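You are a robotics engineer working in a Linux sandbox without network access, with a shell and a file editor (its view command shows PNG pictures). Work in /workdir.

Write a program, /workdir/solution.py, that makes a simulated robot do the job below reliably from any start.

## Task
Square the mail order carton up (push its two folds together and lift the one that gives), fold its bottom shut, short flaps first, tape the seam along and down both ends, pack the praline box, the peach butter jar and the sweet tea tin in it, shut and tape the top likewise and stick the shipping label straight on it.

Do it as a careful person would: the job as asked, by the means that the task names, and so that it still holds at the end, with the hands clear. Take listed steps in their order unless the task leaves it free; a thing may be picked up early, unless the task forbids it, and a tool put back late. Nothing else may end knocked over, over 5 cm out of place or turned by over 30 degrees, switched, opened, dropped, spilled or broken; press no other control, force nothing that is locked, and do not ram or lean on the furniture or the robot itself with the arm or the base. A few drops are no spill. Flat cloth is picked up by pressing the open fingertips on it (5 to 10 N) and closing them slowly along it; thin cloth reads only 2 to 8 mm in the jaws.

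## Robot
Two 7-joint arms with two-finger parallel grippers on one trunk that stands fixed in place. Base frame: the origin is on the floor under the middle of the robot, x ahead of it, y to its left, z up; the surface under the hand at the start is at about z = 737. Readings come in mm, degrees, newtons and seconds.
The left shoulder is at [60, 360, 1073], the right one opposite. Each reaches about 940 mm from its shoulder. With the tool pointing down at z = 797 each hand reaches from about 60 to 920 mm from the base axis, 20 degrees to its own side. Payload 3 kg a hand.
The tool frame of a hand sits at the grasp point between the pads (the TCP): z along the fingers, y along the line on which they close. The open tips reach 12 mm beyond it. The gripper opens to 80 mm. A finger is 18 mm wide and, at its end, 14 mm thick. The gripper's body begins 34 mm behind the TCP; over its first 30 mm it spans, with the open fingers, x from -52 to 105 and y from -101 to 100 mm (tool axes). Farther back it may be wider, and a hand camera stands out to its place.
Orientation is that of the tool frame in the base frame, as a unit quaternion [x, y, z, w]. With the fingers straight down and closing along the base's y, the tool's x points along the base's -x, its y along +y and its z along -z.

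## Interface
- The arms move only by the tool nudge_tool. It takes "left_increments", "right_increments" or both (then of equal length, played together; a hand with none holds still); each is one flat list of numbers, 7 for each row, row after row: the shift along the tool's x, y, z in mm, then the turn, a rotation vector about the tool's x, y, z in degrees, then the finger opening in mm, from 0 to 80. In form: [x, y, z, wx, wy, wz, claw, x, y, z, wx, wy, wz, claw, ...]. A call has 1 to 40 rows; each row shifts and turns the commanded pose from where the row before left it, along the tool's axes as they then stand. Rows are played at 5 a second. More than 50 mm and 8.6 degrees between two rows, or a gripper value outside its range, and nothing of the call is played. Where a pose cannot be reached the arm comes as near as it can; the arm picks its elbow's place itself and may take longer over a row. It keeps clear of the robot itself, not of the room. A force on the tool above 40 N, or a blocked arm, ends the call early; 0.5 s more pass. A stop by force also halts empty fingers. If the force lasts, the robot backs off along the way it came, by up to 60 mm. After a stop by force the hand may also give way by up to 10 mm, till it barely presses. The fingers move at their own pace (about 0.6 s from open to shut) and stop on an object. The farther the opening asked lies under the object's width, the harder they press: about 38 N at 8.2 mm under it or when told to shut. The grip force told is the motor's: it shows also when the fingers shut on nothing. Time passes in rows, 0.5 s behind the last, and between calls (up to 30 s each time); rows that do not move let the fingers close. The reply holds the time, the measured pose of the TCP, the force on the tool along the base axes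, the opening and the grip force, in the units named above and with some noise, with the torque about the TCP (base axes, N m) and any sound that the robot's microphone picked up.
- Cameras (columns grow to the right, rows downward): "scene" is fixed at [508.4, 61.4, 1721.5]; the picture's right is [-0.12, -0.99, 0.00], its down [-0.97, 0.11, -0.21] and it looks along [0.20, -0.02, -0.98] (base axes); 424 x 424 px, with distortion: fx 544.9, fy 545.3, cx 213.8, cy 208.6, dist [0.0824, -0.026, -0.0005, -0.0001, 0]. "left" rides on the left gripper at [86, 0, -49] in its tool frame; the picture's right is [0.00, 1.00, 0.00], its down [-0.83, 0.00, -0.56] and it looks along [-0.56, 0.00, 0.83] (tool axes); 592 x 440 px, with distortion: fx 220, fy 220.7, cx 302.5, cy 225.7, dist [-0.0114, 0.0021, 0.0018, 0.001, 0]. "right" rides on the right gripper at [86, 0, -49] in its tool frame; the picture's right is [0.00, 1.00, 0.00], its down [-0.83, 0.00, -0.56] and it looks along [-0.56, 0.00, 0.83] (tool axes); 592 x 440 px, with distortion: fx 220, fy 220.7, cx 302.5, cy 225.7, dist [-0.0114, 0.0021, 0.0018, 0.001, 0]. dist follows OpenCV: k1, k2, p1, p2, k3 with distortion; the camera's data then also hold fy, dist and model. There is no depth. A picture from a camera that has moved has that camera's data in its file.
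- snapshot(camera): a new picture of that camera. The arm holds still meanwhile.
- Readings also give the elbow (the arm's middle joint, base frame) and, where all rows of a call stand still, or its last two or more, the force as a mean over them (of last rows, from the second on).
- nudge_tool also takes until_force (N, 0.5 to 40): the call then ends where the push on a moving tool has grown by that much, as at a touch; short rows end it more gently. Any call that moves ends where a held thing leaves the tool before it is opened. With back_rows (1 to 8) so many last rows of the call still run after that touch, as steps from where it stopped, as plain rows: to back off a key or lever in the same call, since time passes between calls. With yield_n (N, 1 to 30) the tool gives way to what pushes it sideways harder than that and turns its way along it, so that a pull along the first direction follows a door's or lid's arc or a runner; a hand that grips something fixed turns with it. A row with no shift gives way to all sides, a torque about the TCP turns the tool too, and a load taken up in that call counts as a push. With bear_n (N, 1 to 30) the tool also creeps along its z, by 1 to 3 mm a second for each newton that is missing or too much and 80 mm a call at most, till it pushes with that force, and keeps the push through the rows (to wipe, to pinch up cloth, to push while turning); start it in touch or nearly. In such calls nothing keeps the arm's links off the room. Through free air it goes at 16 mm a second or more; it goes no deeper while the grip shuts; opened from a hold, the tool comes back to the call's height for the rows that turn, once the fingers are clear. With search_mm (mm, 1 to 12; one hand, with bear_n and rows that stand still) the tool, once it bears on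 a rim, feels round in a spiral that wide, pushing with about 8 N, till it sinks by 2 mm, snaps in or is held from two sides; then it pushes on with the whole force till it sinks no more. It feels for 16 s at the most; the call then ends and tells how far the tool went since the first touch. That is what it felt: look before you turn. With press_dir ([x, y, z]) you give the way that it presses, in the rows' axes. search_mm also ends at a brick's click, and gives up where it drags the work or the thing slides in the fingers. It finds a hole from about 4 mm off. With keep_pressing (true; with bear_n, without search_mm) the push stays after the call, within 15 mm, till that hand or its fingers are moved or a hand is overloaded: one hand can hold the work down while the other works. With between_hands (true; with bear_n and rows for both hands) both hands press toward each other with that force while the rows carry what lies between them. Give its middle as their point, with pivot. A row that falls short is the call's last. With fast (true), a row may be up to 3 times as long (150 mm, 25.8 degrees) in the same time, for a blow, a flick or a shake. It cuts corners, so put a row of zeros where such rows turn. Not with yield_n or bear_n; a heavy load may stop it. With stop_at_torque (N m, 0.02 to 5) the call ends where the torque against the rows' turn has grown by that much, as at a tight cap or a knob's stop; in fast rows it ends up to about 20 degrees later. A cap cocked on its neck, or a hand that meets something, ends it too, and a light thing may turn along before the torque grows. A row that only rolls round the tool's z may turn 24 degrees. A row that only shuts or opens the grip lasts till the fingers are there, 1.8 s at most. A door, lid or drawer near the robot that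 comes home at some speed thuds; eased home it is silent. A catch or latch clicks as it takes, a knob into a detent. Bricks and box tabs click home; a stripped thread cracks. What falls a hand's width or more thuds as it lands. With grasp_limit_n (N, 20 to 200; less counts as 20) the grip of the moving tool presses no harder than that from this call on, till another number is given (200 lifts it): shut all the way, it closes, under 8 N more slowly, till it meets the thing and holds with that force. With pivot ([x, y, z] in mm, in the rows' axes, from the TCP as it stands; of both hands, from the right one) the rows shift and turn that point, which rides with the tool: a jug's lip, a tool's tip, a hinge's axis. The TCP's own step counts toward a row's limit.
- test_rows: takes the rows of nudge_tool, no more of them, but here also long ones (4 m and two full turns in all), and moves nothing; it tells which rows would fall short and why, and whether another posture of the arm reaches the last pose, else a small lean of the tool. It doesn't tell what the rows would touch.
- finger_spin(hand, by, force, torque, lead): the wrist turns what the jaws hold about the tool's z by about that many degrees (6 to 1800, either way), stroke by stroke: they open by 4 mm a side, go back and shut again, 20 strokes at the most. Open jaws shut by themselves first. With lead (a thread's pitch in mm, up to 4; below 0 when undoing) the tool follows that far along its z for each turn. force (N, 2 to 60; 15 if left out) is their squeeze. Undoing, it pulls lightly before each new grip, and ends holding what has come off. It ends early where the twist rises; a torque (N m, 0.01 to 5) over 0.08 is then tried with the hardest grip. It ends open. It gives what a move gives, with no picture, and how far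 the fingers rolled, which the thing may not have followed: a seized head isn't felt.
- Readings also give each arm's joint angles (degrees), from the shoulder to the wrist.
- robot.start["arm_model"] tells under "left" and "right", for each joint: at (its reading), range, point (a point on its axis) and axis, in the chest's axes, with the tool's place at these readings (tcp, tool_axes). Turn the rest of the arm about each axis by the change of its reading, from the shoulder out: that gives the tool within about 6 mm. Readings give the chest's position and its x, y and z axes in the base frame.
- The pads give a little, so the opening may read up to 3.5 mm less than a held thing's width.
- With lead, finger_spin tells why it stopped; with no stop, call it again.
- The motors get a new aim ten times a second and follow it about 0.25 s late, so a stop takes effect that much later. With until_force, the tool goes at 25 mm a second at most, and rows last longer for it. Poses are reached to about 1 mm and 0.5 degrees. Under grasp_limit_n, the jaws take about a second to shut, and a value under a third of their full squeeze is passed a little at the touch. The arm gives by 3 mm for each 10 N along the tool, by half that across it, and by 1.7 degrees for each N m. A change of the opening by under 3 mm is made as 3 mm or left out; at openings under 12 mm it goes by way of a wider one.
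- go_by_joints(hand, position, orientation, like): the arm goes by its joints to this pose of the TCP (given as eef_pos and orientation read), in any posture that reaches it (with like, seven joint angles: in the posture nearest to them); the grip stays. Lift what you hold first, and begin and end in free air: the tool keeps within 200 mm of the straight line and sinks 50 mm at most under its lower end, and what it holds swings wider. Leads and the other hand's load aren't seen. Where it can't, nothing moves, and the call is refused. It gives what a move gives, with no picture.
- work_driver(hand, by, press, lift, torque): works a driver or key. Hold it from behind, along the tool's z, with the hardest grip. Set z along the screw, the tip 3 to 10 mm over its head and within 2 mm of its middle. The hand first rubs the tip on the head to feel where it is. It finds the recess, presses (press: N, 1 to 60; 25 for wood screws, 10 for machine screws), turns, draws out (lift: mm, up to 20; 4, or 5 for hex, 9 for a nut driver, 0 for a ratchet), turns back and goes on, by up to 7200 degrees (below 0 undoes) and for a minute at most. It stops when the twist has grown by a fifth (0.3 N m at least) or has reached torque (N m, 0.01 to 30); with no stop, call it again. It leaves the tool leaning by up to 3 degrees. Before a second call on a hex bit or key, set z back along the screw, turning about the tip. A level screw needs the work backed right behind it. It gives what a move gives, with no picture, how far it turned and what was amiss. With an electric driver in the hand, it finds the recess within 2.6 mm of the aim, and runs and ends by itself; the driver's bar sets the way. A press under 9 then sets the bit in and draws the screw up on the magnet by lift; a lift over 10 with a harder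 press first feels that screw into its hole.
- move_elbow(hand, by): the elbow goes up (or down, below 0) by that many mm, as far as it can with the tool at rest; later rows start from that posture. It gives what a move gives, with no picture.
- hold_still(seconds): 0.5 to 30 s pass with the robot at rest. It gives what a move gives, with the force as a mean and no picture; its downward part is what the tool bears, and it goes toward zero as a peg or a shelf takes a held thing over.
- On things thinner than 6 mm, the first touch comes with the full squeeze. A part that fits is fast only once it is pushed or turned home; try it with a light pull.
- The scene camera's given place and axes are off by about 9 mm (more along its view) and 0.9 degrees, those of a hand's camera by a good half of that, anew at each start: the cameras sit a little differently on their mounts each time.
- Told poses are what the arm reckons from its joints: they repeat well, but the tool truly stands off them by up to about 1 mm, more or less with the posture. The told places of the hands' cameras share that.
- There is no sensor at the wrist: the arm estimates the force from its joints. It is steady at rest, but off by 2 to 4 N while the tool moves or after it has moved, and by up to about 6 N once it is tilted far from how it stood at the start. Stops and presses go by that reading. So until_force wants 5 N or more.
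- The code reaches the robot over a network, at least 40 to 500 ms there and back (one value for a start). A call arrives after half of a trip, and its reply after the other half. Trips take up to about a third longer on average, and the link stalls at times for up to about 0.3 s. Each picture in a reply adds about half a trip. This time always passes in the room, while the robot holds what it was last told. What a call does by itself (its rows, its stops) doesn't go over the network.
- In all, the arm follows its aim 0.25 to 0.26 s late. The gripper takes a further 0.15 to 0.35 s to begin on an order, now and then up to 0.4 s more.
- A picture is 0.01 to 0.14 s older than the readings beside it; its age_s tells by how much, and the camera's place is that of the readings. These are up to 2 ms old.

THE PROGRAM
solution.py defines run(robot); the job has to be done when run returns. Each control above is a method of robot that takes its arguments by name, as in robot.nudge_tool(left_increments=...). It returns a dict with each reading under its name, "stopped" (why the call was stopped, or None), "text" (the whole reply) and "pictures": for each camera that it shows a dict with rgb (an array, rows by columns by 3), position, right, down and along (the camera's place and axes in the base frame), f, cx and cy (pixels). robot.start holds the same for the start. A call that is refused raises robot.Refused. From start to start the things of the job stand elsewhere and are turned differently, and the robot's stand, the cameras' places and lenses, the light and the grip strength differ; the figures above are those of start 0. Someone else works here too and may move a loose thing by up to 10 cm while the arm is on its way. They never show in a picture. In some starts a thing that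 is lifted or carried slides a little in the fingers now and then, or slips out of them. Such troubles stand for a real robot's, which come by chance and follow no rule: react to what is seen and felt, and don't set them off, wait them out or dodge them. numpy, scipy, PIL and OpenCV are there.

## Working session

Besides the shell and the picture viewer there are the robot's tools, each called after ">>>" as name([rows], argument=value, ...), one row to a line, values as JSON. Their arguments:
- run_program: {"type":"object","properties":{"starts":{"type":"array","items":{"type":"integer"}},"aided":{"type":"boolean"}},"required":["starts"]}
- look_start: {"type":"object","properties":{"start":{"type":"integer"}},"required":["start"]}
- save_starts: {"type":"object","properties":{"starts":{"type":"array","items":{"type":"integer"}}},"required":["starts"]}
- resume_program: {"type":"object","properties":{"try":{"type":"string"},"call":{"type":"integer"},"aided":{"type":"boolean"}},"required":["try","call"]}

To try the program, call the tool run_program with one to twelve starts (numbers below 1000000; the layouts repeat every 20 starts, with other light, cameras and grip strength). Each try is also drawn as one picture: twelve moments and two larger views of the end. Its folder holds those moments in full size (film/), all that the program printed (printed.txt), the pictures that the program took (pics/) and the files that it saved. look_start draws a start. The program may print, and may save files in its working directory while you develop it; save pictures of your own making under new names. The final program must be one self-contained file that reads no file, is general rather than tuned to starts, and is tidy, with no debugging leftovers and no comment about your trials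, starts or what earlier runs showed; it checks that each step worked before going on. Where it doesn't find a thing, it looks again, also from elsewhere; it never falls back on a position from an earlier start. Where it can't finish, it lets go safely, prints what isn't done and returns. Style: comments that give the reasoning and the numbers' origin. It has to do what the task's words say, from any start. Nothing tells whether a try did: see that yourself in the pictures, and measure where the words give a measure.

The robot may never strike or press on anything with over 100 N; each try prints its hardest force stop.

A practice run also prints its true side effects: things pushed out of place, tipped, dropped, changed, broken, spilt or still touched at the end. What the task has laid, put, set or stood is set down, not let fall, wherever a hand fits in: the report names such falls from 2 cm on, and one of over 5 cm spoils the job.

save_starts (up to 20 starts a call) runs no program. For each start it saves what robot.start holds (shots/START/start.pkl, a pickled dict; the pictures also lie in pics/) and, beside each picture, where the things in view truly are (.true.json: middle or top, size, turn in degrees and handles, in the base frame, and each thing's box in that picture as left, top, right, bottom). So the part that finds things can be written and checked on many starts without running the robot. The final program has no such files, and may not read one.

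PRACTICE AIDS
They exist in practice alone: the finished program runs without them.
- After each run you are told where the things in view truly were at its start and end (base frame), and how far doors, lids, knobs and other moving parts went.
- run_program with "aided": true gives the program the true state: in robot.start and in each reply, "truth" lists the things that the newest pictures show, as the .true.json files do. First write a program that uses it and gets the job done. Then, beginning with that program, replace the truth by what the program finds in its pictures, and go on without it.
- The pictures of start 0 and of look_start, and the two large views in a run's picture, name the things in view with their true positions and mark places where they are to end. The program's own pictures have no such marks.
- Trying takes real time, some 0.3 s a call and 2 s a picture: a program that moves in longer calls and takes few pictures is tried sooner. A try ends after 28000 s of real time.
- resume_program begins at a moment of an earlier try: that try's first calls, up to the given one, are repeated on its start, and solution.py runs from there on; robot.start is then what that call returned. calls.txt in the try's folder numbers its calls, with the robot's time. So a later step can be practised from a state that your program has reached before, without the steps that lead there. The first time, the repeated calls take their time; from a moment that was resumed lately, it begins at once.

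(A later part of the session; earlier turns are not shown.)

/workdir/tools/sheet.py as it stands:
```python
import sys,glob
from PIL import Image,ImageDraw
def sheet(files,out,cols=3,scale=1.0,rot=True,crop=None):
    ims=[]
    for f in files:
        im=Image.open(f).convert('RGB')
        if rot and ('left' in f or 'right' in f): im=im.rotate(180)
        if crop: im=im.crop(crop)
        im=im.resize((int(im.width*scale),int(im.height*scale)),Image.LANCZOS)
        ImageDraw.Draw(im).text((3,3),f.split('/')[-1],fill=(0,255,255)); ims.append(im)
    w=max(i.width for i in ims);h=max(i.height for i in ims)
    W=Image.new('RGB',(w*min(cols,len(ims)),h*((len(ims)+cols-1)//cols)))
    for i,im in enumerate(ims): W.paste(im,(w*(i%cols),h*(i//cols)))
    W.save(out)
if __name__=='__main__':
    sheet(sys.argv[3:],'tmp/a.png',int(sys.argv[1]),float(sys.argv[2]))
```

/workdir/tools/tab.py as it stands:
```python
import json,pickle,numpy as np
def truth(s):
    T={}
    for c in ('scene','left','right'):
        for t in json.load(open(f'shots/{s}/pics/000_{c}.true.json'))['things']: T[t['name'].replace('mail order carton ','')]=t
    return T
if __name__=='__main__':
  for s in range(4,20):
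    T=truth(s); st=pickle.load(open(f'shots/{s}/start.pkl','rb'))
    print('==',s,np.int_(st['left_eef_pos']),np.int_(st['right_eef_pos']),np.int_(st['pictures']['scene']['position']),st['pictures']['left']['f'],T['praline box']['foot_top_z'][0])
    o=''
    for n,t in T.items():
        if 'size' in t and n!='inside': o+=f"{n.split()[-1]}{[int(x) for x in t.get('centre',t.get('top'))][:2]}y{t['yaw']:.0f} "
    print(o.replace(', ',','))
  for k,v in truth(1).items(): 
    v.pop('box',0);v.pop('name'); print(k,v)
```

View /workdir/tmp/a.png

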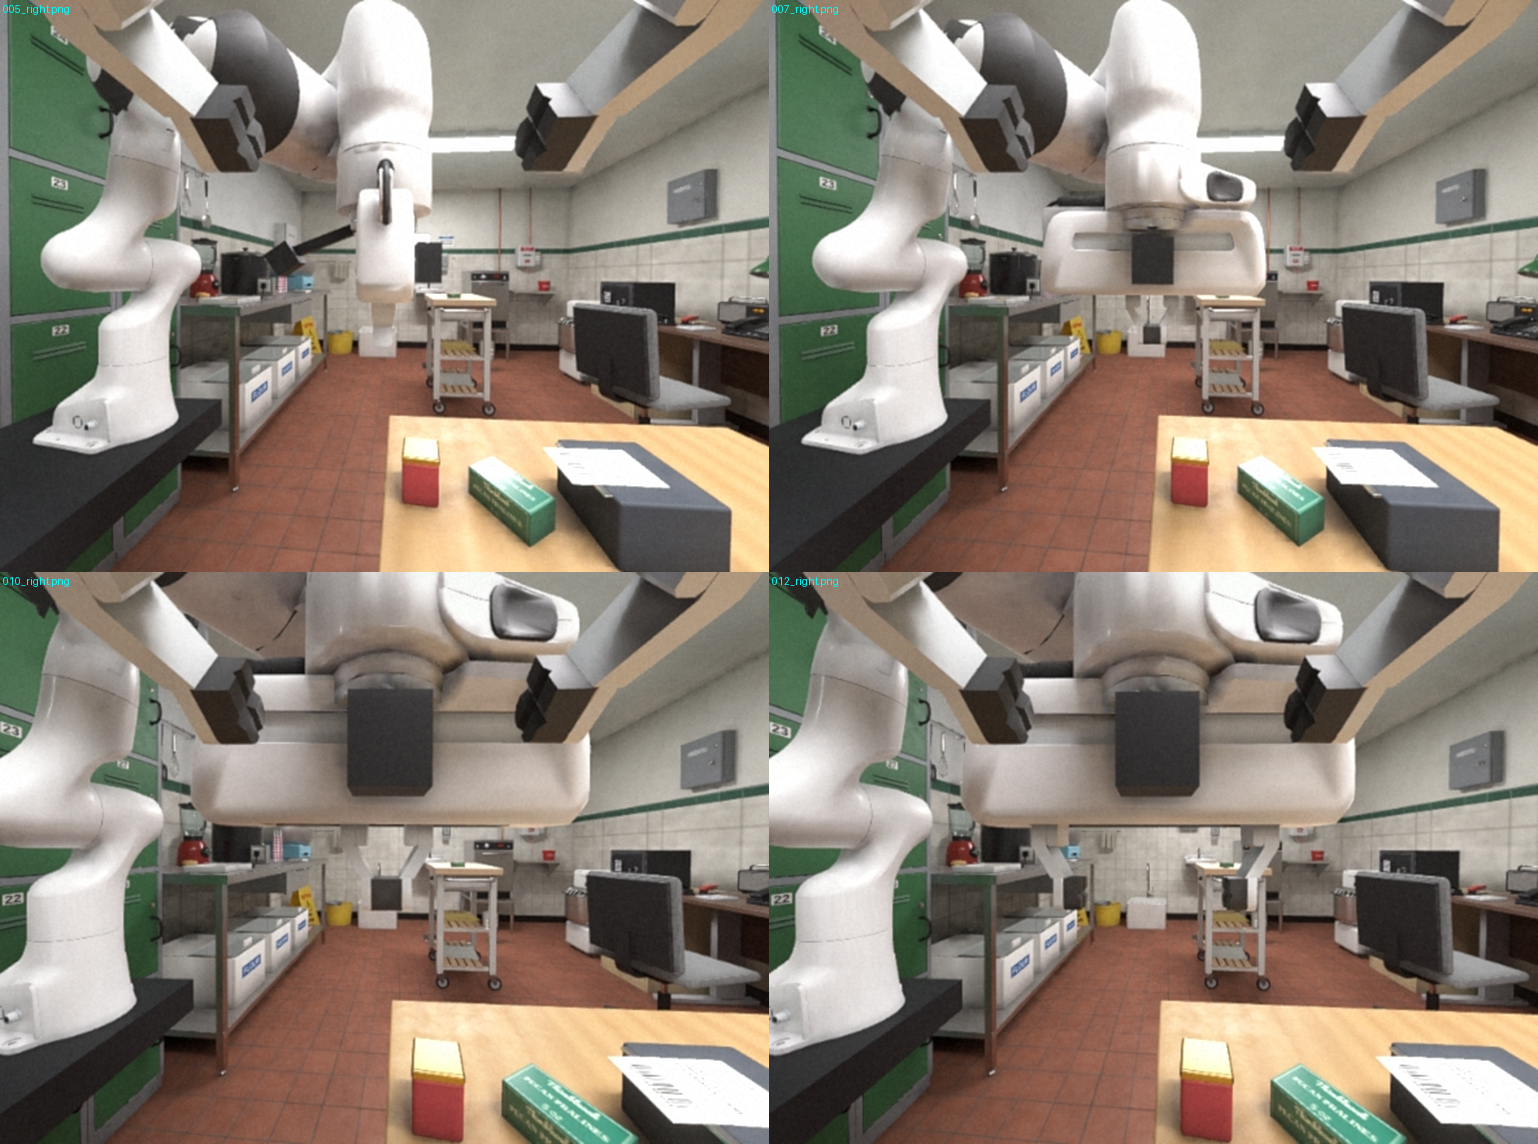

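```bash
cd /workdir; cat > src/base0.py <<'E'
import numpy as np, cv2, pickle
from scipy.spatial.transform import Rotation as Rot
UP=np.array([0,0,1.]); HANDS=('left','right')
def unit(v):
    v=np.asarray(v,float); return v/np.linalg.norm(v)
def frame(z,x=None,y=None):
    z=unit(z)
    if x is not None:
        x=np.asarray(x,float); x=unit(x-z*(x@z)); y=np.cross(z,x)
    else:
        y=np.asarray(y,float); y=unit(y-z*(y@z)); x=np.cross(y,z)
    return np.column_stack([x,y,z])
def rot(axis,deg): return Rot.from_rotvec(unit(axis)*np.radians(deg)).as_matrix()
def cos(a): return np.cos(np.radians(a))
def sin(a): return np.sin(np.radians(a))
LOG=open('log.txt','w')
def log(*a):
    print(*[np.round(x,1).tolist() if isinstance(x,(np.ndarray,float)) else x for x in a],file=LOG,flush=True)
class Bot:
    def __init__(s,robot):
        s.r=robot; s.last=robot.start; s.n=0
        s.g={h:(0 if robot.start[h+'_grip_force']>5 else min(80,max(0,robot.start[h+'_grip_width']))) for h in HANDS}
        s.cmd={h:s.pose(h) for h in HANDS}; s.hist=[]
    def pose(s,h): return np.array(s.last[h+'_eef_pos'],float),Rot.from_quat(s.last[h+'_orientation']).as_matrix()
    def F(s,h): return np.array(s.last[h+'_contact_force'])
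    def T(s): return {t['name'].replace('mail order carton ','').replace('mail order ',''):t for t in s.last.get('truth',[])}
    def state(s):
        T=s.T(); g=lambda k:('%.0f'%T[k]['now'] if k in T else '?')
        o='wall %s/%s'%(g('left wall'),g('back wall'))
        for e in('bottom','top'): o+=' %s[%s]'%(e[0],' '.join(g(f'{w} {e} flap') for w in('left','right','front','back')))
        for k in ('carton',)+getattr(s,'watch',()):
            if k in T: o+=' %s %s y%.0f t%.0f'%(k[-3:],np.int_(T[k]['centre']).tolist(),T[k]['yaw'],T[k]['tilt'])
        return o
    def note(s,tag,hs=HANDS):
        o=f"#{s.n} {tag} t{s.last['time_s']} "
        for h in hs:
            o+=f"{h[0]}: e{np.round(s.pose(h)[0]-s.cmd[h][0],1).tolist()} F{np.int_(np.round(s.F(h))).tolist()} w{s.last[h+'_grip_width']} "
        extra={k:v for k,v in s.last.items() if not(k.startswith(('left_','right_','chest')) or 'joints allow' in k or k in('text','time_s','truth','pictures','arm_model')) and v}
        log((o+s.state()).replace(', ',','),extra or '')
        s.hist.append((tag,{k:v for k,v in s.last.items() if k!='pictures'})); pickle.dump(s.hist,open('hist.pkl','wb'))
    def move(s,left=None,right=None,step=40,turn=8,tag='',**k):
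        W={h:w for h,w in(('left',left),('right',right)) if w is not None}
        W={h:([w] if isinstance(w,tuple) else w) for h,w in W.items()}
        rows={h:[] for h in W}; cur={h:s.cmd[h] for h in W}
        for i in range(max(map(len,W.values()))):
            seg={}; n=1
            for h in W:
                w=W[h][min(i,len(W[h])-1)]; p,R=cur[h]
                q=p if w[0] is None else np.asarray(w[0],float); Q=R if w[1] is None else w[1]
                if len(w)>2: s.g[h]=w[2]
                rv=Rot.from_matrix(R.T@Q).as_rotvec(); seg[h]=(R,q-p,rv); cur[h]=(q,Q)
                n=max(n,int(np.ceil(max(np.linalg.norm(q-p)/step,np.degrees(np.linalg.norm(rv))/turn))))
            for h,(R,d,rv) in seg.items():
                for j in range(n):
                    rows[h].append([*(R.T@d/n),*np.degrees(rv/n),s.g[h]]); R=R@Rot.from_rotvec(rv/n).as_matrix()
        N=len(next(iter(rows.values())))
        for i in range(0,N,40):
            s.last=s.r.nudge_tool(**{h+'_increments':[float(x) for a in rows[h][i:i+40] for x in a] for h in W},**k); s.n+=1
            if s.last['stopped']: break
        s.cmd.update(cur); s.note(tag)
        for h in W:
            if s.last['stopped'] or k or np.linalg.norm(s.pose(h)[0]-cur[h][0])>12: s.cmd[h]=s.pose(h)
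        return s.last['stopped']
    def grip(s,h,w,**k): return s.move(**{h:[(None,None,w)]*3},tag='grip',**k)
    def wait(s,t): s.last=s.r.hold_still(seconds=t); s.n+=1; s.note('wait')
    def snap(s,*cs):
        for c in cs: r=s.r.snapshot(camera=c); s.n+=1
        return r
    def joints(s,h,p,R,like=None):
        k={} if like is None else dict(like=[float(x) for x in like])
        s.last=s.r.go_by_joints(hand=h,position=[float(x) for x in p],orientation=Rot.from_matrix(R).as_quat().tolist(),**k); s.n+=1
        s.cmd[h]=(np.asarray(p,float),R); s.note('joints')
    def look(s,h,cam,at,up=(0,0,1)):
        a=unit(np.subtract(at,cam)); d=np.asarray(up,float); d=unit(d-a*(a@d)); r=np.cross(d,a)
        C=np.column_stack([r,d,a]); Ct=np.array([[0,1,0],[-.8267,0,-.5627],[-.5627,0,.8267]]).T
        R=Rot.from_matrix(C@Ct.T).as_matrix(); p=np.asarray(cam)-R@[86,0,-49]
        s.move(**{h:(p,R)},tag='look'); return s.snap(h)
E
cat > exp/e3.py <<'E'
def run(robot):
    b=Bot(robot); T=b.T(); C=T['carton']
    c=np.array(C['centre']); c[2]=C['foot_top_z'][0]; u=np.array([cos(C['yaw']),sin(C['yaw']),0]); v=np.cross(UP,u)
    P=lambda a,bb,z:c+a*u+bb*v+z*UP
    RL=frame(-UP,x=-u)
    RR=frame(-UP*cos(25)-u*sin(25),x=-v)   # y points left
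    pad=np.array([0,-40,4.])
    rp=lambda q:(q-RR@pad,RR,80)
    b.move(left=(P(-116,-10,150),RL,0),right=rp(P(255,-10,150)))
    b.move(left=(P(-116,-10,14),RL,0),right=rp(P(255,-10,16)),step=20)
    b.snap('scene','right')
    b.move(right=rp(P(255,-10,0)),until_force=6,tag='table')
    log('pad at',b.pose('right')[0]+RR@pad-c)
    b.move(right=(b.cmd['right'][0]+2*UP,RR))
    b.move(right=(b.cmd['right'][0]-40*u,RR),until_force=8,step=2,tag='push')
    q0=b.pose('right')[0]; log('pad u',(q0+RR@pad-c)@u)
    b.snap('right')
    arc=lambda t:(q0+140*((cos(t)-1)*u+(sin(t)-sin(2))*UP)-u,RR)
    for a,e in((2,10),(10,20),(20,30)):
        b.move(right=[arc(t) for t in np.linspace(a,e,6)[1:]],tag=f'arc{e}')
    b.snap('right','scene')
    b.move(left=[(P(-130,-10,150),RL),(P(-250,-100,250),RL)])
    b.look('left',P(-60,-330,200),P(30,0,60))
    for a,e in((30,45),(45,60),(60,75),(75,90),(90,105),(105,120)):
        b.move(right=[arc(t) for t in np.linspace(a,e,6)[1:]],tag=f'arc{e}')
        if e in(60,90,120): b.snap('left')
    b.move(right=[arc(t) for t in np.linspace(120,80,9)[1:]],tag='back')
    b.snap('left')
    b.move(right=(b.cmd['right'][0]+60*UP+40*u,RR))
    b.wait(5);b.snap('left')
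E
cat src/base0.py exp/e3.py > solution.py
cat > tools/last.sh <<'E'
#!/bin/bash
# usage: last.sh cols scale [pattern]
d=$(ls -d runs/*/ | tail -1); echo $d; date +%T; cat $d/log.txt | cut -c1-330
python3 tools/sheet.py ${1:-3} ${2:-0.8} $(ls $d/pics/*.png | grep -v 000_ | grep -E "${3:-.}" | tail -${4:-12})
E
chmod +x tools/last.sh
```

```text
(no output)
```

>>> run_program(starts=[1], aided=true)

```text
start 1: the program ran to its end; ended at 45 s after 30 calls; force stops 0; side effects: none; picture: runs/004_start1/film.png
truly, at the start (base frame, mm): mail order carton middle [709.0, -55.0, 744.0], turned -94.0 degrees; praline box middle [729.0, 164.0, 763.0], turned -61.0 degrees; mail order carton inside top [665.0, -52.0, 816.0], turned -94.0 degrees; peach butter jar middle [605.0, -369.0, 776.0], turned -84.0 degrees; sweet tea tin middle [617.0, 191.0, 776.0], turned -99.0 degrees; shipping label middle [832.0, 143.0, 818.0], turned -94.0 degrees; mail order carton back bottom flap middle [615.0, -189.0, 753.0], turned to 0.0 degrees (shut 90.0, open 0.0); mail order carton front bottom flap middle [623.0, -50.0, 744.0], turned to 0.0 degrees (shut 90.0, open 0.0); mail order carton back wall middle [701.0, -195.0, 753.0], turned to 178.0 degrees (shut 90.0, open 0.0); label feeder middle [863.0, 141.0, 780.0], turned -94.0 degrees; mail order carton left bottom flap middle [629.0, -20.0, 751.0], turned to 0.0 degrees (shut 90.0, open 0.0); mail order carton left wall middle [711.0, -25.0, 751.0], turned to 2.0 degrees (shut 90.0, open 0.0); mail order carton left top flap middle [794.0, -30.0, 751.0], turned to 0.0 degrees (shut 90.0, open 0.0); mail order carton back top flap middle [787.0, -200.0, 753.0], turned to 0.0 degrees (shut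 90.0, open 0.0)
truly, at the end (base frame, mm): praline box middle [729.0, 164.0, 763.0], turned -61.0 degrees; mail order carton inside top [663.0, -13.0, 816.0], turned -93.0 degrees; peach butter jar middle [605.0, -369.0, 776.0], turned -84.0 degrees; sweet tea tin middle [617.0, 191.0, 776.0], turned -99.0 degrees; shipping label middle [832.0, 143.0, 818.0], turned -94.0 degrees; mail order carton back wall middle [700.0, -155.0, 753.0], turned to 178.0 degrees (shut 90.0, open 0.0); mail order carton back bottom flap middle [614.0, -151.0, 753.0], turned to -0.1 degrees (shut 90.0, open 0.0); mail order carton right bottom flap middle [616.0, -181.0, 747.0], turned to 0.4 degrees (shut 90.0, open 0.0); mail order carton back top flap middle [787.0, -160.0, 753.0], turned to -0.1 degrees (shut 90.0, open 0.0); mail order carton left bottom flap middle [627.0, 19.0, 751.0], turned to -1.1 degrees (shut 90.0, open 0.0); mail order carton front bottom flap middle [621.0, -11.0, 745.0], turned to 0.8 degrees (shut 90.0, open 0.0); mail order carton left wall middle [709.0, 15.0, 751.0], turned to 2.0 degrees (shut 90.0, open 0.0); mail order carton front top flap middle [794.0, -20.0, 745.0], turned to 0.4 degrees (shut 90.0, open 0.0); mail order carton left top flap middle [792.0, 10.0, 751.0], turned to -0.5 degrees (shut 90.0, open 0.0); red tape gun middle [739.0, -444.0, 772.0], turned 6.0 degrees; carton leaflet middle [1063.0, -147.0, 875.0], turned -94.0 degrees
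truly, parts that move: mail order carton back bottom flap turns from 90 (shut) to 0 (open) degrees: 0 at the start, -0.1 to 0 on the way, -0.1 at the end; mail order carton front bottom flap turns from 90 (shut) to 0 (open) degrees: 0 at the start, 0 to 0.8 on the way, 0.8 at the end; mail order carton back wall turns from 90 (shut) to 0 (open) degrees: 178 at the start, 177.9 to 178 on the way, 178 at the end; mail order carton left bottom flap turns from 90 (shut) to 0 (open) degrees: 0 at the start, -1.1 to 0 on the way, -1.1 at the end; mail order carton left wall turns from 90 (shut) to 0 (open) degrees: 2 at the start, 2 to 2.1 on the way, 2 at the end; mail order carton left top flap turns from 90 (shut) to 0 (open) degrees: 0 at the start, -0.5 to 0 on the way, -0.5 at the end; mail order carton back top flap turns from 90 (shut) to 0 (open) degrees: 0 at the start, -0.1 to 0 on the way, -0.1 at the end; mail order carton front top flap turns from 90 (shut) to 0 (open) degrees: 0 at the start, 0 to 0.4 on the way, 0.4 at the end
```

```bash
cd /workdir; tools/last.sh 4 0.7
```

```text
runs/004_start1/
21:50:15
#1  t3.0 l: e[0.5,0.8,0.5] F[1,1,0] w0.0 r: e[0.4,0.4,1.3] F[-1,0,0] w80.0 wall 2/178 b[0 ? 0 0] t[0 ? 0 0] ton [709,-55,744] y-94 t0 
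#2  t5.3 l: e[-0.1,0.3,0.3] F[0,1,0] w0.0 r: e[0.4,-0.9,0.4] F[2,-2,0] w80.0 wall 2/178 b[0 ? 0 0] t[0 ? 0 0] ton [709,-55,744] y-94 t0 
#5 table t7.1 l: e[-0.2,0.5,0.5] F[1,1,0] w0.0 r: e[0.3,0.3,12.9] F[-2,-1,2] w80.0 wall 2/178 b[0 ? 0 0] t[0 ? 0 0] ton [709,-55,744] y-94 t0 {'stopped': "stopped in row 1 (right hand): the force on the tool changed by as much as was asked; the commanded pose now lies on the row's line, as far along as the tool got", 'stopped in
pad at [-27.5, -253.4, 12.9]
#6  t8.1 l: e[-0.2,0.4,0.4] F[1,1,0] w0.0 r: e[0.1,-0.3,-0.1] F[-1,-1,-1] w80.0 wall 2/178 b[0 ? 0 0] t[0 ? 0 0] ton [709,-55,744] y-94 t0 
#7 push t11.9 l: e[0.5,4.0,0.2] F[0,2,0] w0.0 r: e[-0.7,-17.2,0.3] F[-2,-2,-1] w80.0 wall 2/178 b[0 ? 0 0] t[0 ? 0 0] ton [712,-44,744] y-94 t0 {'stopped': "stopped in row 16 (right hand): the force on the tool changed by as much as was asked; the commanded pose now lies on the row's line, as far along as the tool got", 'stopped
pad u 231.9
#9 arc10 t13.9 l: e[0.7,4.9,0.1] F[0,4,0] w0.0 r: e[-0.7,-1.3,-0.3] F[0,-5,-3] w80.0 wall 2/178 b[0 ? 0 0] t[0 ? 0 0] ton [712,-43,750] y-94 t3 
#10 arc20 t15.6 l: e[1.1,6.4,-0.1] F[0,7,1] w0.0 r: e[-0.5,-3.2,0.3] F[-2,-9,0] w80.0 wall 2/178 b[0 ? 0 0] t[0 ? 0 0] ton [712,-41,757] y-94 t7 
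#11 arc30 t17.3 l: e[1.8,8.6,0.0] F[1,11,1] w0.0 r: e[0.2,-7.0,1.2] F[-1,-14,0] w80.0 wall 2/178 b[0 ? 0 0] t[0 ? 0 0] ton [713,-38,764] y-94 t11 
#14  t20.5 l: e[0.2,1.2,1.0] F[0,0,-1] w0.0 r: e[-0.5,-0.4,-0.2] F[0,-2,0] w80.0 wall 2/178 b[-1 0 1 -0] t[-0 ? 0 -0] ton [708,-15,744] y-93 t0 {'heard': 'thud'}
#15 look t23.5 l: e[1.4,1.2,0.4] F[0,0,0] w0.0 r: e[-0.5,-0.5,0.1] F[-2,0,0] w80.0 wall 2/178 b[-1 0 1 -0] t[-0 ? 0 -0] ton [708,-15,744] y-93 t0 
#17 arc45 t25.5 l: e[1.5,0.8,0.5] F[0,0,0] w0.0 r: e[-0.9,-0.1,-0.3] F[-2,-3,-1] w80.0 wall 2/178 b[-1 0 1 -0] t[-0 ? 0 -0] 
#18 arc60 t27.2 l: e[1.4,0.8,0.5] F[0,0,0] w0.0 r: e[-1.6,-0.4,0.1] F[-1,-2,-1] w80.0 wall 2/178 b[-1 0 1 -0] t[-0 ? 0 -0] 
#20 arc75 t29.3 l: e[1.4,0.8,0.5] F[0,0,0] w0.0 r: e[-1.5,-0.8,-0.0] F[-1,-2,-1] w80.0 wall 2/178 b[-1 0 1 -0] t[-0 ? 0 -0] 
#21 arc90 t31.0 l: e[1.4,0.8,0.5] F[0,-1,0] w0.0 r: e[-1.7,-0.8,-0.1] F[0,-3,-1] w80.0 wall 2/178 b[-1 0 1 -0] t[-0 ? 0 -0] 
#23 arc105 t33.1 l: e[1.4,0.8,0.6] F[0,-1,0] w0.0 r: e[-1.9,-0.5,0.3] F[1,-3,0] w80.0 wall 2/178 b[-1 0 1 -0] t[-0 ? 0 -0] 
#24 arc120 t34.8 l: e[1.4,0.9,0.6] F[0,-1,0] w0.0 r: e[-1.7,-0.2,0.8] F[-1,-4,1] w80.0 wall 2/178 b[-1 0 1 -0] t[-0 ? 0 -0] 
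#26 back t37.4 l: e[1.4,1.0,0.5] F[1,0,0] w0.0 r: e[-1.1,-0.6,0.5] F[0,0,0] w80.0 wall 2/178 b[-1 0 1 -0] t[-0 ? 0 -0] 
#28  t38.8 l: e[1.7,0.9,0.4] F[0,-1,-2] w0.0 r: e[-1.1,-1.1,-0.5] F[-1,-1,-1] w80.0 wall 2/178 b[-1 0 1 -0] t[-0 ? 0 -0] 
#29 wait t44.5 l: e[1.4,0.6,0.5] F[0,0,-1] w0.0 r: e[-1.1,-1.1,-0.1] F[-1,-1,0] w80.0 wall 2/178 b[-1 0 1 -0] t[-0 ? 0 -0] 
```

View /workdir/tmp/a.png

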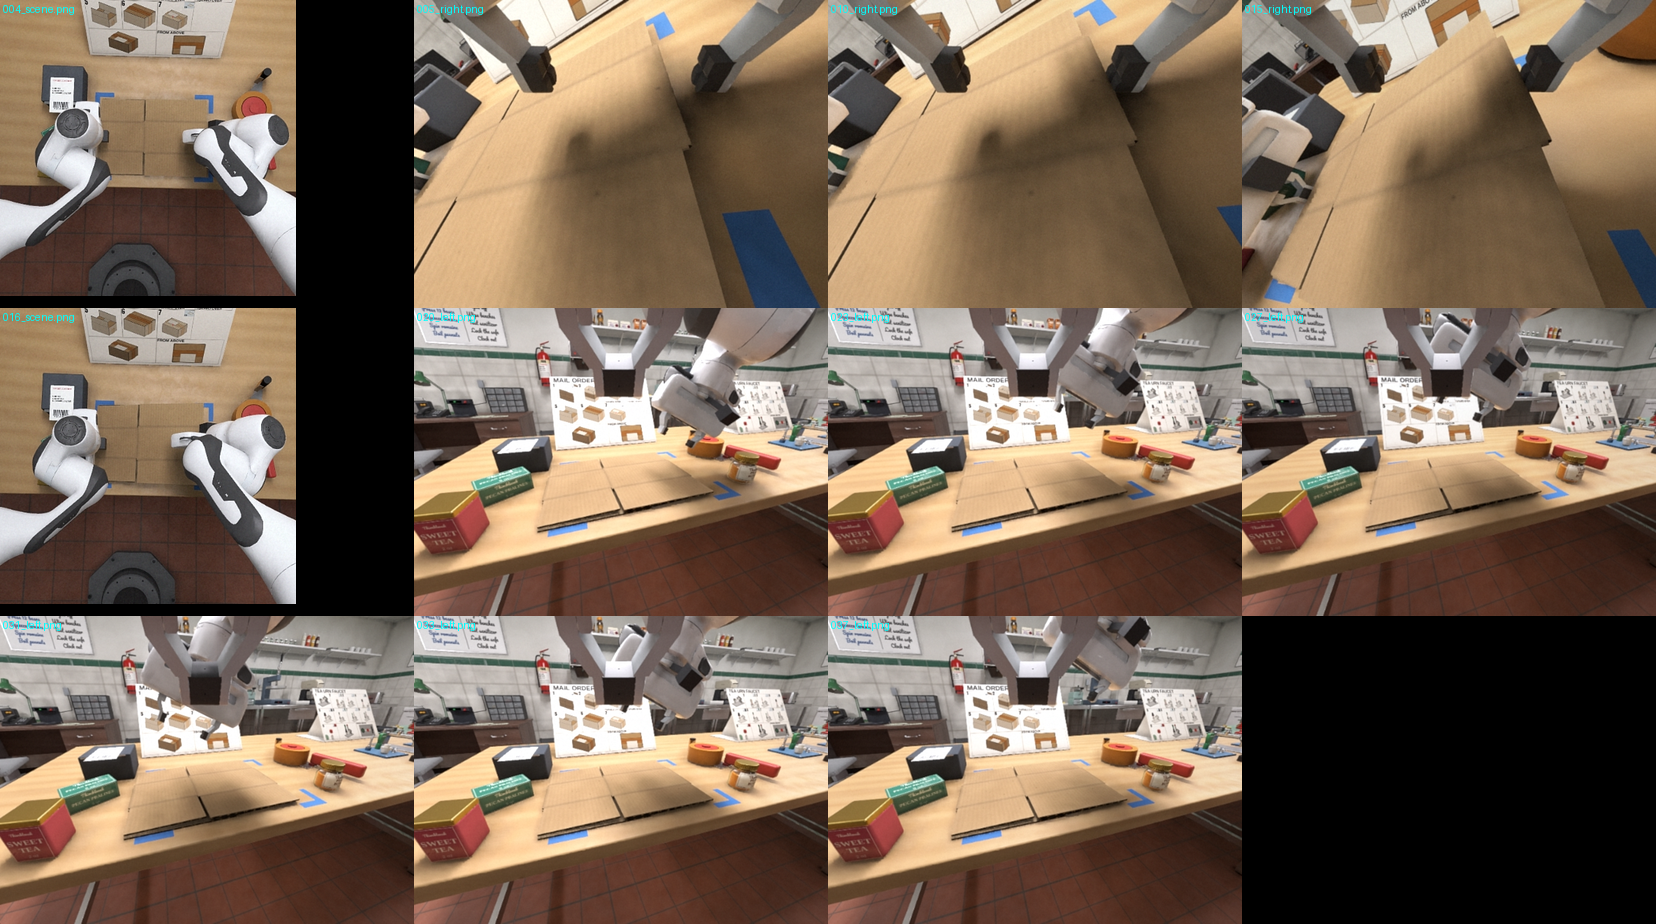

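```bash
cd /workdir; sed -i "s/extra or '')/str(extra)[:150] if extra else '')/" src/base0.py; sed -i "s/extra={k:v for k,v in s.last.items() if not(/extra={k:(v[:70] if k=='stopped' else v) for k,v in s.last.items() if not(k.startswith('stopped in') or /" src/base0.py; cat > exp/e4.py <<'E'
def run(robot):
    b=Bot(robot); b.g['left']=0
    u=np.array([cos(-94),sin(-94),0]); v=np.cross(UP,u)
    RR=b.cmd['right'][1]
    for i in range(12):
        b.move(right=(b.cmd['right'][0]-2.5*u+.6*UP,None),left=(b.cmd['left'][0]+2.5*u,None),step=1,tag='push')
        if b.last['stopped'] or b.T()['left wall']['now']>4: break
    b.snap('right')
    for i in range(6):
        b.move(right=(b.cmd['right'][0]-1*u+8*UP,None),step=2,tag='lift')
    b.snap('right')
E
cat src/base0.py exp/e4.py > solution.py
```

```text
(no output)
```

>>> resume_program(try="004_start1", call=7, aided=true)

```text
start 1: the program ran to its end; ended at 33 s after 16 calls; force stops 0; side effects: mo carton right is still touched; mo carton back is still touched; mo carton left is still touched; picture: runs/005_start1/film.png
truly, at the start (base frame, mm): mail order carton middle [709.0, -55.0, 744.0], turned -94.0 degrees; praline box middle [729.0, 164.0, 763.0], turned -61.0 degrees; mail order carton inside top [665.0, -52.0, 816.0], turned -94.0 degrees; peach butter jar middle [605.0, -369.0, 776.0], turned -84.0 degrees; sweet tea tin middle [617.0, 191.0, 776.0], turned -99.0 degrees; shipping label middle [832.0, 143.0, 818.0], turned -94.0 degrees; mail order carton back bottom flap middle [615.0, -189.0, 753.0], turned to 0.0 degrees (shut 90.0, open 0.0); mail order carton front bottom flap middle [623.0, -50.0, 744.0], turned to 0.0 degrees (shut 90.0, open 0.0);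 mail order carton back wall middle [701.0, -195.0, 753.0], turned to 178.0 degrees (shut 90.0, open 0.0); label feeder middle [863.0, 141.0, 780.0], turned -94.0 degrees; mail order carton left bottom flap middle [629.0, -20.0, 751.0], turned to 0.0 degrees (shut 90.0, open 0.0); mail order carton left wall middle [711.0, -25.0, 751.0], turned to 2.0 degrees (shut 90.0, open 0.0); mail order carton left top flap middle [794.0, -30.0, 751.0], turned to 0.0 degrees (shut 90.0, open 0.0); mail order carton back top flap middle [787.0, -200.0, 753.0], turned to 0.0 degrees (shut 90.0, open 0.0)
truly, at the end (base frame, mm): mail order carton middle [714.0, -50.0, 744.0], turned -94.0 degrees; praline box middle [729.0, 164.0, 763.0], turned -61.0 degrees; mail order carton inside top [670.0, -46.0, 816.0], turned -94.0 degrees; sweet tea tin middle [617.0, 191.0, 776.0], turned -99.0 degrees; shipping label middle [832.0, 143.0, 818.0], turned -94.0 degrees; mail order carton back wall middle [704.0, -174.0, 811.0], turned to 153.4 degrees (shut 90.0, open 0.0); mail order carton left wall middle [717.0, -12.0, 779.0], turned to 26.7 degrees (shut 90.0, open 0.0); mail order carton left bottom flap middle [635.0, -5.0, 779.0], turned to 0.0 degrees (shut 90.0, open 0.0); mail order carton back bottom flap middle [618.0, -168.0, 811.0], turned to 0.0 degrees (shut 90.0, open 0.0); mail order carton back top flap middle [790.0, -181.0, 811.0], turned to 0.0 degrees (shut 90.0, open 0.0); mail order carton left top flap middle [799.0, -18.0, 779.0], turned to 0.0 degrees (shut 90.0, open 0.0); mail order carton front bottom flap middle [628.0, -43.0, 744.0], turned to 0.0 degrees (shut 90.0, open 0.0); mail order carton front top flap middle [800.0, -56.0, 744.0], turned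 to 0.0 degrees (shut 90.0, open 0.0); label feeder middle [863.0, 141.0, 780.0], turned -94.0 degrees; red tape gun middle [739.0, -444.0, 772.0], turned 6.0 degrees; carton leaflet middle [1063.0, -147.0, 875.0], turned -94.0 degrees
truly, parts that move: mail order carton back bottom flap turns from 90 (shut) to 0 (open) degrees: 0 at the start, 0 to 0 on the way, 0 at the end; mail order carton front bottom flap turns from 90 (shut) to 0 (open) degrees: 0 at the start, 0 to 0 on the way, 0 at the end; mail order carton back wall turns from 90 (shut) to 0 (open) degrees: 178 at the start, 153.4 to 178 on the way, 153.4 at the end; mail order carton left bottom flap turns from 90 (shut) to 0 (open) degrees: 0 at the start, 0 to 0 on the way, 0 at the end; mail order carton left wall turns from 90 (shut) to 0 (open) degrees: 2 at the start, 2 to 26.7 on the way, 26.7 at the end; mail order carton left top flap turns from 90 (shut) to 0 (open) degrees: 0 at the start, 0 to 0 on the way, 0 at the end; mail order carton back top flap turns from 90 (shut) to 0 (open) degrees: 0 at the start, 0 to 0 on the way, 0 at the end; mail order carton front top flap turns from 90 (shut) to 0 (open) degrees: 0 at the start, 0 to 0 on the way, 0 at the end
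```

```bash
cd /workdir; tools/last.sh 4 0.9
```

```text
runs/005_start1/
21:52:11
#1 push t13.2 l: e[0.3,2.3,0.0] F[0,6,1] w0.0 r: e[-0.2,-2.3,-0.6] F[-2,-5,-1] w80.0 wall 2/178 b[0 ? 0 0] t[0 ? 0 0] ton [712,-44,744] y-94 t0 
#2 push t14.5 l: e[0.8,4.6,0.0] F[0,10,2] w0.0 r: e[-0.2,-4.6,-0.3] F[0,-10,-1] w80.0 wall 2/178 b[0 ? 0 0] t[0 ? 0 0] ton [712,-44,745] y-94 t0 
#3 push t15.8 l: e[1.8,6.7,0.1] F[0,14,3] w0.0 r: e[0.1,-7.2,-0.3] F[-1,-14,-1] w80.0 wall 3/177 b[0 ? 0 0] t[0 ? 0 0] ton [713,-44,744] y-94 t0 
#4 push t17.1 l: e[2.5,9.2,0.1] F[1,17,3] w0.0 r: e[-0.1,-9.6,-0.4] F[-1,-17,-1] w80.0 wall 3/177 b[0 ? 0 0] t[0 ? 0 0] ton [713,-45,744] y-95 t0 
#5 push t18.4 l: e[3.1,11.4,0.1] F[1,21,3] w0.0 r: e[0.3,-12.1,-0.1] F[-2,-21,-1] w80.0 wall 4/176 b[0 ? 0 0] t[0 ? 0 0] ton [714,-45,744] y-95 t0 
#6 push t19.7 l: e[3.5,13.6,0.2] F[0,26,4] w0.0 r: e[0.2,-2.4,0.5] F[-2,-26,0] w80.0 wall 4/176 b[0 ? 0 0] t[0 ? 0 0] ton [714,-45,744] y-94 t0 
#7 push t21.1 l: e[0.7,2.1,0.0] F[0,29,5] w0.0 r: e[0.1,-5.0,-0.1] F[-3,-30,0] w80.0 wall 4/176 b[0 ? 0 0] t[0 ? 0 0] ton [714,-45,744] y-95 t0 
#8 push t22.4 l: e[0.8,4.5,0.0] F[0,34,5] w0.0 r: e[0.5,-7.6,0.4] F[-4,-32,2] w80.0 wall 4/176 b[0 ? 0 0] t[0 ? 0 0] ton [714,-46,744] y-94 t0 
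#10 lift t24.5 l: e[0.9,3.9,-0.1] F[1,33,6] w0.0 r: e[0.9,-7.5,1.8] F[-2,-32,3] w80.0 wall 8/172 b[0 ? 0 0] t[0 ? 0 0] ton [714,-46,744] y-94 t0 
#11 lift t26.2 l: e[0.9,3.9,-0.2] F[1,33,5] w0.0 r: e[0.9,-7.3,1.4] F[-2,-31,2] w80.0 wall 12/168 b[0 ? 0 0] t[0 ? 0 0] ton [714,-46,744] y-94 t0 
#12 lift t27.9 l: e[0.9,4.0,-0.2] F[2,33,5] w0.0 r: e[1.1,-6.3,2.6] F[-2,-30,4] w80.0 wall 16/164 b[0 ? 0 0] t[0 ? 0 0] ton [714,-46,744] y-94 t0 
#13 lift t29.6 l: e[0.7,3.4,-0.2] F[2,32,4] w0.0 r: e[0.9,-5.6,2.8] F[-3,-28,4] w80.0 wall 19/161 b[0 ? 0 0] t[0 ? 0 0] ton [714,-47,744] y-94 t0 
#14 lift t31.3 l: e[0.6,2.6,-0.2] F[2,30,4] w0.0 r: e[1.1,-4.4,3.4] F[-2,-26,6] w80.0 wall 23/157 b[0 ? 0 0] t[0 ? 0 0] ton [714,-48,744] y-94 t0 
#15 lift t33.0 l: e[0.4,0.9,-0.2] F[1,27,5] w0.0 r: e[0.9,-3.3,4.1] F[-1,-24,6] w80.0 wall 27/153 b[0 ? 0 0] t[0 ? 0 0] ton [714,-50,744] y-94 t0 
```

View /workdir/tmp/a.png

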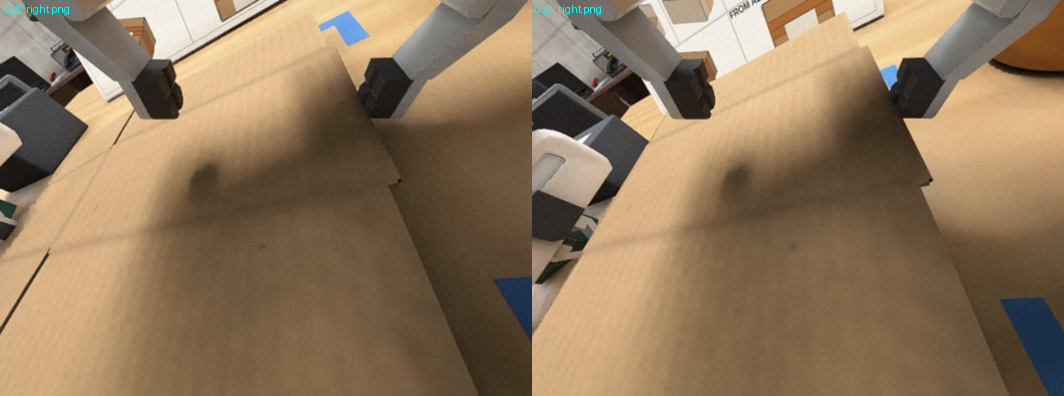

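```bash
cd /workdir; sed -i "s/ or np.linalg.norm(s.pose(h)\[0\]-cur\[h\]\[0\])>12/ or np.linalg.norm(s.pose(h)[0]-cur[h][0])>30/" src/base0.py; cat > exp/e5.py <<'E'
def run(robot):
    b=Bot(robot); b.g['left']=0
    u=np.array([cos(-94),sin(-94),0]); v=np.cross(UP,u)
    q0=b.cmd['right'][0]; l0=b.cmd['left'][0]
    arc=lambda t,r:(q0+140*((cos(t)-cos(27))*u+(sin(t)-sin(27))*UP)+r*u,None)
    for t,r in((33,3),(39,5),(45,7),(50,8),(50,9),(50,10),(50,11),(50,12),(47,12),(43,12),(39,12),(35,12),(30,12),(25,12),(20,12),(10,12)):
        b.move(right=arc(t,r),left=(l0-r*u,None),step=3,tag=f'arc{t},{r}')
    b.snap('right')
E
cat src/base0.py exp/e5.py > solution.py; tail -2 runs/005_start1/calls.txt
```

```text
22 33.0 s nudge_tool
23 33.2 s snapshot
```

>>> resume_program(try="005_start1", call=22, aided=true)

```text
start 1: the program ran to its end; ended at 57 s after 17 calls; force stops 0; side effects: mo carton is still touched; mo carton right is still touched; mo carton back is still touched; mo carton left is still touched; picture: runs/006_start1/film.png
truly, at the start (base frame, mm): mail order carton middle [709.0, -55.0, 744.0], turned -94.0 degrees; praline box middle [729.0, 164.0, 763.0], turned -61.0 degrees; mail order carton inside top [665.0, -52.0, 816.0], turned -94.0 degrees; peach butter jar middle [605.0, -369.0, 776.0], turned -84.0 degrees; sweet tea tin middle [617.0, 191.0, 776.0], turned -99.0 degrees; shipping label middle [832.0, 143.0, 818.0], turned -94.0 degrees; mail order carton back bottom flap middle [615.0, -189.0, 753.0], turned to 0.0 degrees (shut 90.0, open 0.0); mail order carton front bottom flap middle [623.0, -50.0, 744.0], turned to 0.0 degrees (shut 90.0, open 0.0); mail order carton back wall middle [701.0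, -195.0, 753.0], turned to 178.0 degrees (shut 90.0, open 0.0); label feeder middle [863.0, 141.0, 780.0], turned -94.0 degrees; mail order carton left bottom flap middle [629.0, -20.0, 751.0], turned to 0.0 degrees (shut 90.0, open 0.0); mail order carton left wall middle [711.0, -25.0, 751.0], turned to 2.0 degrees (shut 90.0, open 0.0); mail order carton left top flap middle [794.0, -30.0, 751.0], turned to 0.0 degrees (shut 90.0, open 0.0); mail order carton back top flap middle [787.0, -200.0, 753.0], turned to 0.0 degrees (shut 90.0, open 0.0)
truly, at the end (base frame, mm): mail order carton middle [712.0, -49.0, 744.0], turned -94.0 degrees; praline box middle [729.0, 164.0, 763.0], turned -61.0 degrees; mail order carton inside top [667.0, -46.0, 816.0], turned -94.0 degrees; sweet tea tin middle [617.0, 191.0, 776.0], turned -99.0 degrees; shipping label middle [832.0, 143.0, 818.0], turned -94.0 degrees; mail order carton back wall middle [701.0, -188.0, 767.0], turned to 172.4 degrees (shut 90.0, open 0.0); mail order carton left wall middle [714.0, -19.0, 757.0], turned to 7.6 degrees (shut 90.0, open 0.0); mail order carton left bottom flap middle [632.0, -12.0, 757.0], turned to 0.0 degrees (shut 90.0, open 0.0); mail order carton back bottom flap middle [615.0, -181.0, 767.0], turned to 0.0 degrees (shut 90.0, open 0.0); mail order carton back top flap middle [787.0, -194.0, 767.0], turned to 0.0 degrees (shut 90.0, open 0.0); mail order carton left top flap middle [796.0, -25.0, 757.0], turned to 0.0 degrees (shut 90.0, open 0.0); mail order carton front bottom flap middle [626.0, -43.0, 744.0], turned to 0.0 degrees (shut 90.0, open 0.0); mail order carton front top flap middle [798.0, -56.0, 744.0], turned to 0.0 degrees (shut 90.0, open 0.0); label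 feeder middle [863.0, 141.0, 780.0], turned -94.0 degrees; red tape gun middle [739.0, -444.0, 772.0], turned 6.0 degrees; carton leaflet middle [1063.0, -147.0, 875.0], turned -94.0 degrees
truly, parts that move: mail order carton back bottom flap turns from 90 (shut) to 0 (open) degrees: 0 at the start, 0 to 0 on the way, 0 at the end; mail order carton front bottom flap turns from 90 (shut) to 0 (open) degrees: 0 at the start, 0 to 0 on the way, 0 at the end; mail order carton back wall turns from 90 (shut) to 0 (open) degrees: 178 at the start, 130.2 to 178 on the way, 172.4 at the end; mail order carton left bottom flap turns from 90 (shut) to 0 (open) degrees: 0 at the start, 0 to 0 on the way, 0 at the end; mail order carton left wall turns from 90 (shut) to 0 (open) degrees: 2 at the start, 2 to 49.8 on the way, 7.6 at the end; mail order carton left top flap turns from 90 (shut) to 0 (open) degrees: 0 at the start, 0 to 0 on the way, 0 at the end; mail order carton back top flap turns from 90 (shut) to 0 (open) degrees: 0 at the start, 0 to 0 on the way, 0 at the end; mail order carton front top flap turns from 90 (shut) to 0 (open) degrees: 0 at the start, 0 to 0 on the way, 0 at the end
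```

```bash
cd /workdir; tools/last.sh 4 0.9
```

```text
runs/006_start1/
21:54:52
#1 arc33,3 t34.7 l: e[-0.3,-3.4,-0.1] F[2,21,4] w0.0 r: e[-0.3,2.2,0.1] F[-1,-20,8] w80.0 wall 33/147 b[0 ? 0 0] t[0 ? 0 0] ton [714,-50,744] y-94 t0 
#2 arc39,5 t36.5 l: e[-1.2,-5.7,-0.2] F[2,17,3] w0.0 r: e[-0.5,4.1,1.1] F[0,-16,7] w80.0 wall 39/141 b[0 ? 0 0] t[0 ? 0 0] ton [713,-51,744] y-94 t0 
#3 arc45,7 t38.2 l: e[-1.5,-7.5,-0.3] F[2,14,2] w0.0 r: e[-0.2,4.8,0.2] F[0,-14,7] w80.0 wall 45/135 b[0 ? 0 0] t[0 ? 0 0] ton [713,-51,744] y-94 t0 
#4 arc50,8 t39.7 l: e[-2.2,-8.5,-0.6] F[2,12,0] w0.0 r: e[-0.4,5.6,0.1] F[0,-12,6] w80.0 wall 50/130 b[0 ? 0 0] t[0 ? 0 0] ton [713,-51,744] y-94 t0 
#5 arc50,9 t40.6 l: e[-2.3,-9.6,-0.6] F[1,10,0] w0.0 r: e[-0.7,6.7,0.4] F[0,-10,6] w80.0 wall 50/130 b[0 ? 0 0] t[0 ? 0 0] ton [712,-51,744] y-94 t0 
#6 arc50,10 t41.5 l: e[-2.5,-10.5,-0.5] F[2,8,0] w0.0 r: e[-0.6,7.3,0.2] F[0,-10,6] w80.0 wall 50/130 b[0 ? 0 0] t[0 ? 0 0] ton [712,-51,744] y-94 t0 
#7 arc50,11 t42.4 l: e[-3.0,-11.3,-0.5] F[2,7,-1] w0.0 r: e[-0.7,8.0,0.2] F[0,-9,5] w80.0 wall 49/131 b[0 ? 0 0] t[0 ? 0 0] ton [712,-51,744] y-94 t0 
#8 arc50,12 t43.3 l: e[-3.0,-12.3,-0.5] F[2,7,-1] w0.0 r: e[-0.9,8.1,-0.7] F[-1,-8,5] w80.0 wall 49/131 b[0 ? 0 0] t[0 ? 0 0] ton [712,-51,744] y-94 t0 
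#9 arc47,12 t44.6 l: e[-3.0,-12.4,-0.4] F[0,6,1] w0.0 r: e[-1.5,7.7,-0.9] F[1,-7,5] w80.0 wall 46/134 b[0 ? 0 0] t[0 ? 0 0] ton [712,-51,744] y-94 t0 
#10 arc43,12 t46.1 l: e[-2.8,-12.1,-0.3] F[0,6,1] w0.0 r: e[-1.6,8.2,-1.7] F[-3,-9,4] w80.0 wall 42/138 b[0 ? 0 0] t[0 ? 0 0] ton [712,-51,744] y-94 t0 
#11 arc39,12 t47.6 l: e[-2.8,-12.1,-0.2] F[0,6,2] w0.0 r: e[-1.3,8.3,-1.8] F[0,-7,5] w80.0 wall 38/142 b[0 ? 0 0] t[0 ? 0 0] ton [712,-51,744] y-94 t0 
#12 arc35,12 t49.1 l: e[-2.8,-12.0,-0.1] F[2,7,1] w0.0 r: e[-1.1,8.7,-2.3] F[-1,-7,5] w80.0 wall 33/147 b[0 ? 0 0] t[0 ? 0 0] ton [712,-50,744] y-94 t0 
#13 arc30,12 t50.8 l: e[-3.1,-12.2,0.0] F[0,7,2] w0.0 r: e[-1.0,8.9,-2.8] F[0,-10,5] w80.0 wall 28/152 b[0 ? 0 0] t[0 ? 0 0] ton [712,-50,744] y-94 t0 
#14 arc25,12 t52.6 l: e[-3.2,-12.1,0.2] F[1,7,1] w0.0 r: e[-1.4,9.6,-3.0] F[-1,-10,5] w80.0 wall 23/157 b[0 ? 0 0] t[0 ? 0 0] ton [712,-50,744] y-94 t0 
#15 arc20,12 t54.3 l: e[-3.2,-12.1,0.2] F[1,7,1] w0.0 r: e[-1.1,9.7,-4.2] F[0,-8,4] w80.0 wall 18/162 b[0 ? 0 0] t[0 ? 0 0] ton [712,-50,744] y-94 t0 
#16 arc10,12 t56.8 l: e[-3.1,-12.3,0.2] F[1,7,1] w0.0 r: e[-1.6,10.7,-4.7] F[-1,-8,2] w80.0 wall 8/172 b[0 ? 0 0] t[0 ? 0 0] ton [712,-49,744] y-94 t0 
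```

```bash
cd /workdir; cat > tools/vis.py <<'E'
import numpy as np, json, cv2
from PIL import Image
def load(png):
    d=json.load(open(png[:-4]+'.json')); d={k:(np.array(v,float) if isinstance(v,list) else v) for k,v in d.items()}
    d['rgb']=np.array(Image.open(png).convert('RGB')); return d
def project(c,P):
    d=np.asarray(P,float)-c['position']; z=d@c['along']; z=np.where(z>1,z,np.nan); x=d@c['right']/z; y=d@c['down']/z
    k1,k2,p1,p2,k3=c['dist']; r=x*x+y*y; k=1+r*(k1+r*(k2+r*k3))
    return np.stack([c['f']*(x*k+2*p1*x*y+p2*(r+2*x*x))+c['cx'],c['fy']*(y*k+p1*(r+2*y*y)+2*p2*x*y)+c['cy']],-1)
def ray(c,uv):
    K=np.array([[c['f'],0,c['cx']],[0,c['fy'],c['cy']],[0,0,1]])
    n=cv2.undistortPoints(np.array(uv,float).reshape(-1,1,2),K,np.array(c['dist'],float)).reshape(-1,2)
    d=n[:,:1]*c['right']+n[:,1:]*c['down']+c['along']; return d/np.linalg.norm(d,axis=1)[:,None]
def plane(c,o,ex,ey,xr,yr,s=2):
    X,Y=np.meshgrid(np.arange(xr[0],xr[1],1/s),np.arange(yr[1],yr[0],-1/s))
    uv=np.nan_to_num(project(c,o+X[...,None]*ex+Y[...,None]*ey),nan=-9).astype(np.float32)
    return cv2.remap(c['rgb'],uv[...,0],uv[...,1],cv2.INTER_CUBIC)
def grid(im,xr,yr,s,g=20):
    im=im.copy()
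    for x in range(int(np.ceil(xr[0]/g))*g,xr[1],g):
        i=int((x-xr[0])*s); im[::4,i]=(0,0,255); cv2.putText(im,str(x),(i,10),0,.33,(0,0,0))
    for y in range(int(np.floor(yr[0]/g))*g+g,yr[1],g):
        j=int((yr[1]-y)*s); im[j,::4]=(0,0,255); cv2.putText(im,str(y),(0,j),0,.33,(0,0,0))
    return im
E
python3 -c "
import sys; sys.path.insert(0,'tools')
from vis import *
ex=np.array([np.cos(.5236),np.sin(.5236),0]);ey=np.cross([0,0,1],ex)
R=[]
for n in ('009','016'):
  r=[]
  for z in (795,779):
    c=load(f'runs/002_start0/pics/{n}_right.png'); r.append(grid(plane(c,np.array([757,-391,z]),ex,ey,(-170,170),(-90,90),2.5),(-170,170),(-90,90),2.5))
  R.append(np.hstack(r))
Image.fromarray(np.vstack(R)).save('tmp/a.png')
from tab import *
for s in range(20):
    g=truth(s).get('red tape gun')
    if g:
        a=np.radians(g['yaw']); d=np.subtract(g['handles'][0],g['centre']); print(np.round([d[0]*np.cos(a)+d[1]*np.sin(a),-d[0]*np.sin(a)+d[1]*np.cos(a)],1),end='')
"
```

```text
[-92.9 -16.8][-93.3 -17.5][-93.1 -18. ][-92.9 -16.6][-93.7 -15.6][-93.5 -17.2][-94.2 -16.2][-94.  -18.7][-93.9 -16.8][-93.3 -17.3][-94. -17.][-93.9 -17.2][-93.9 -16.2][-93.7 -16.9][-93.7 -17.6]
```

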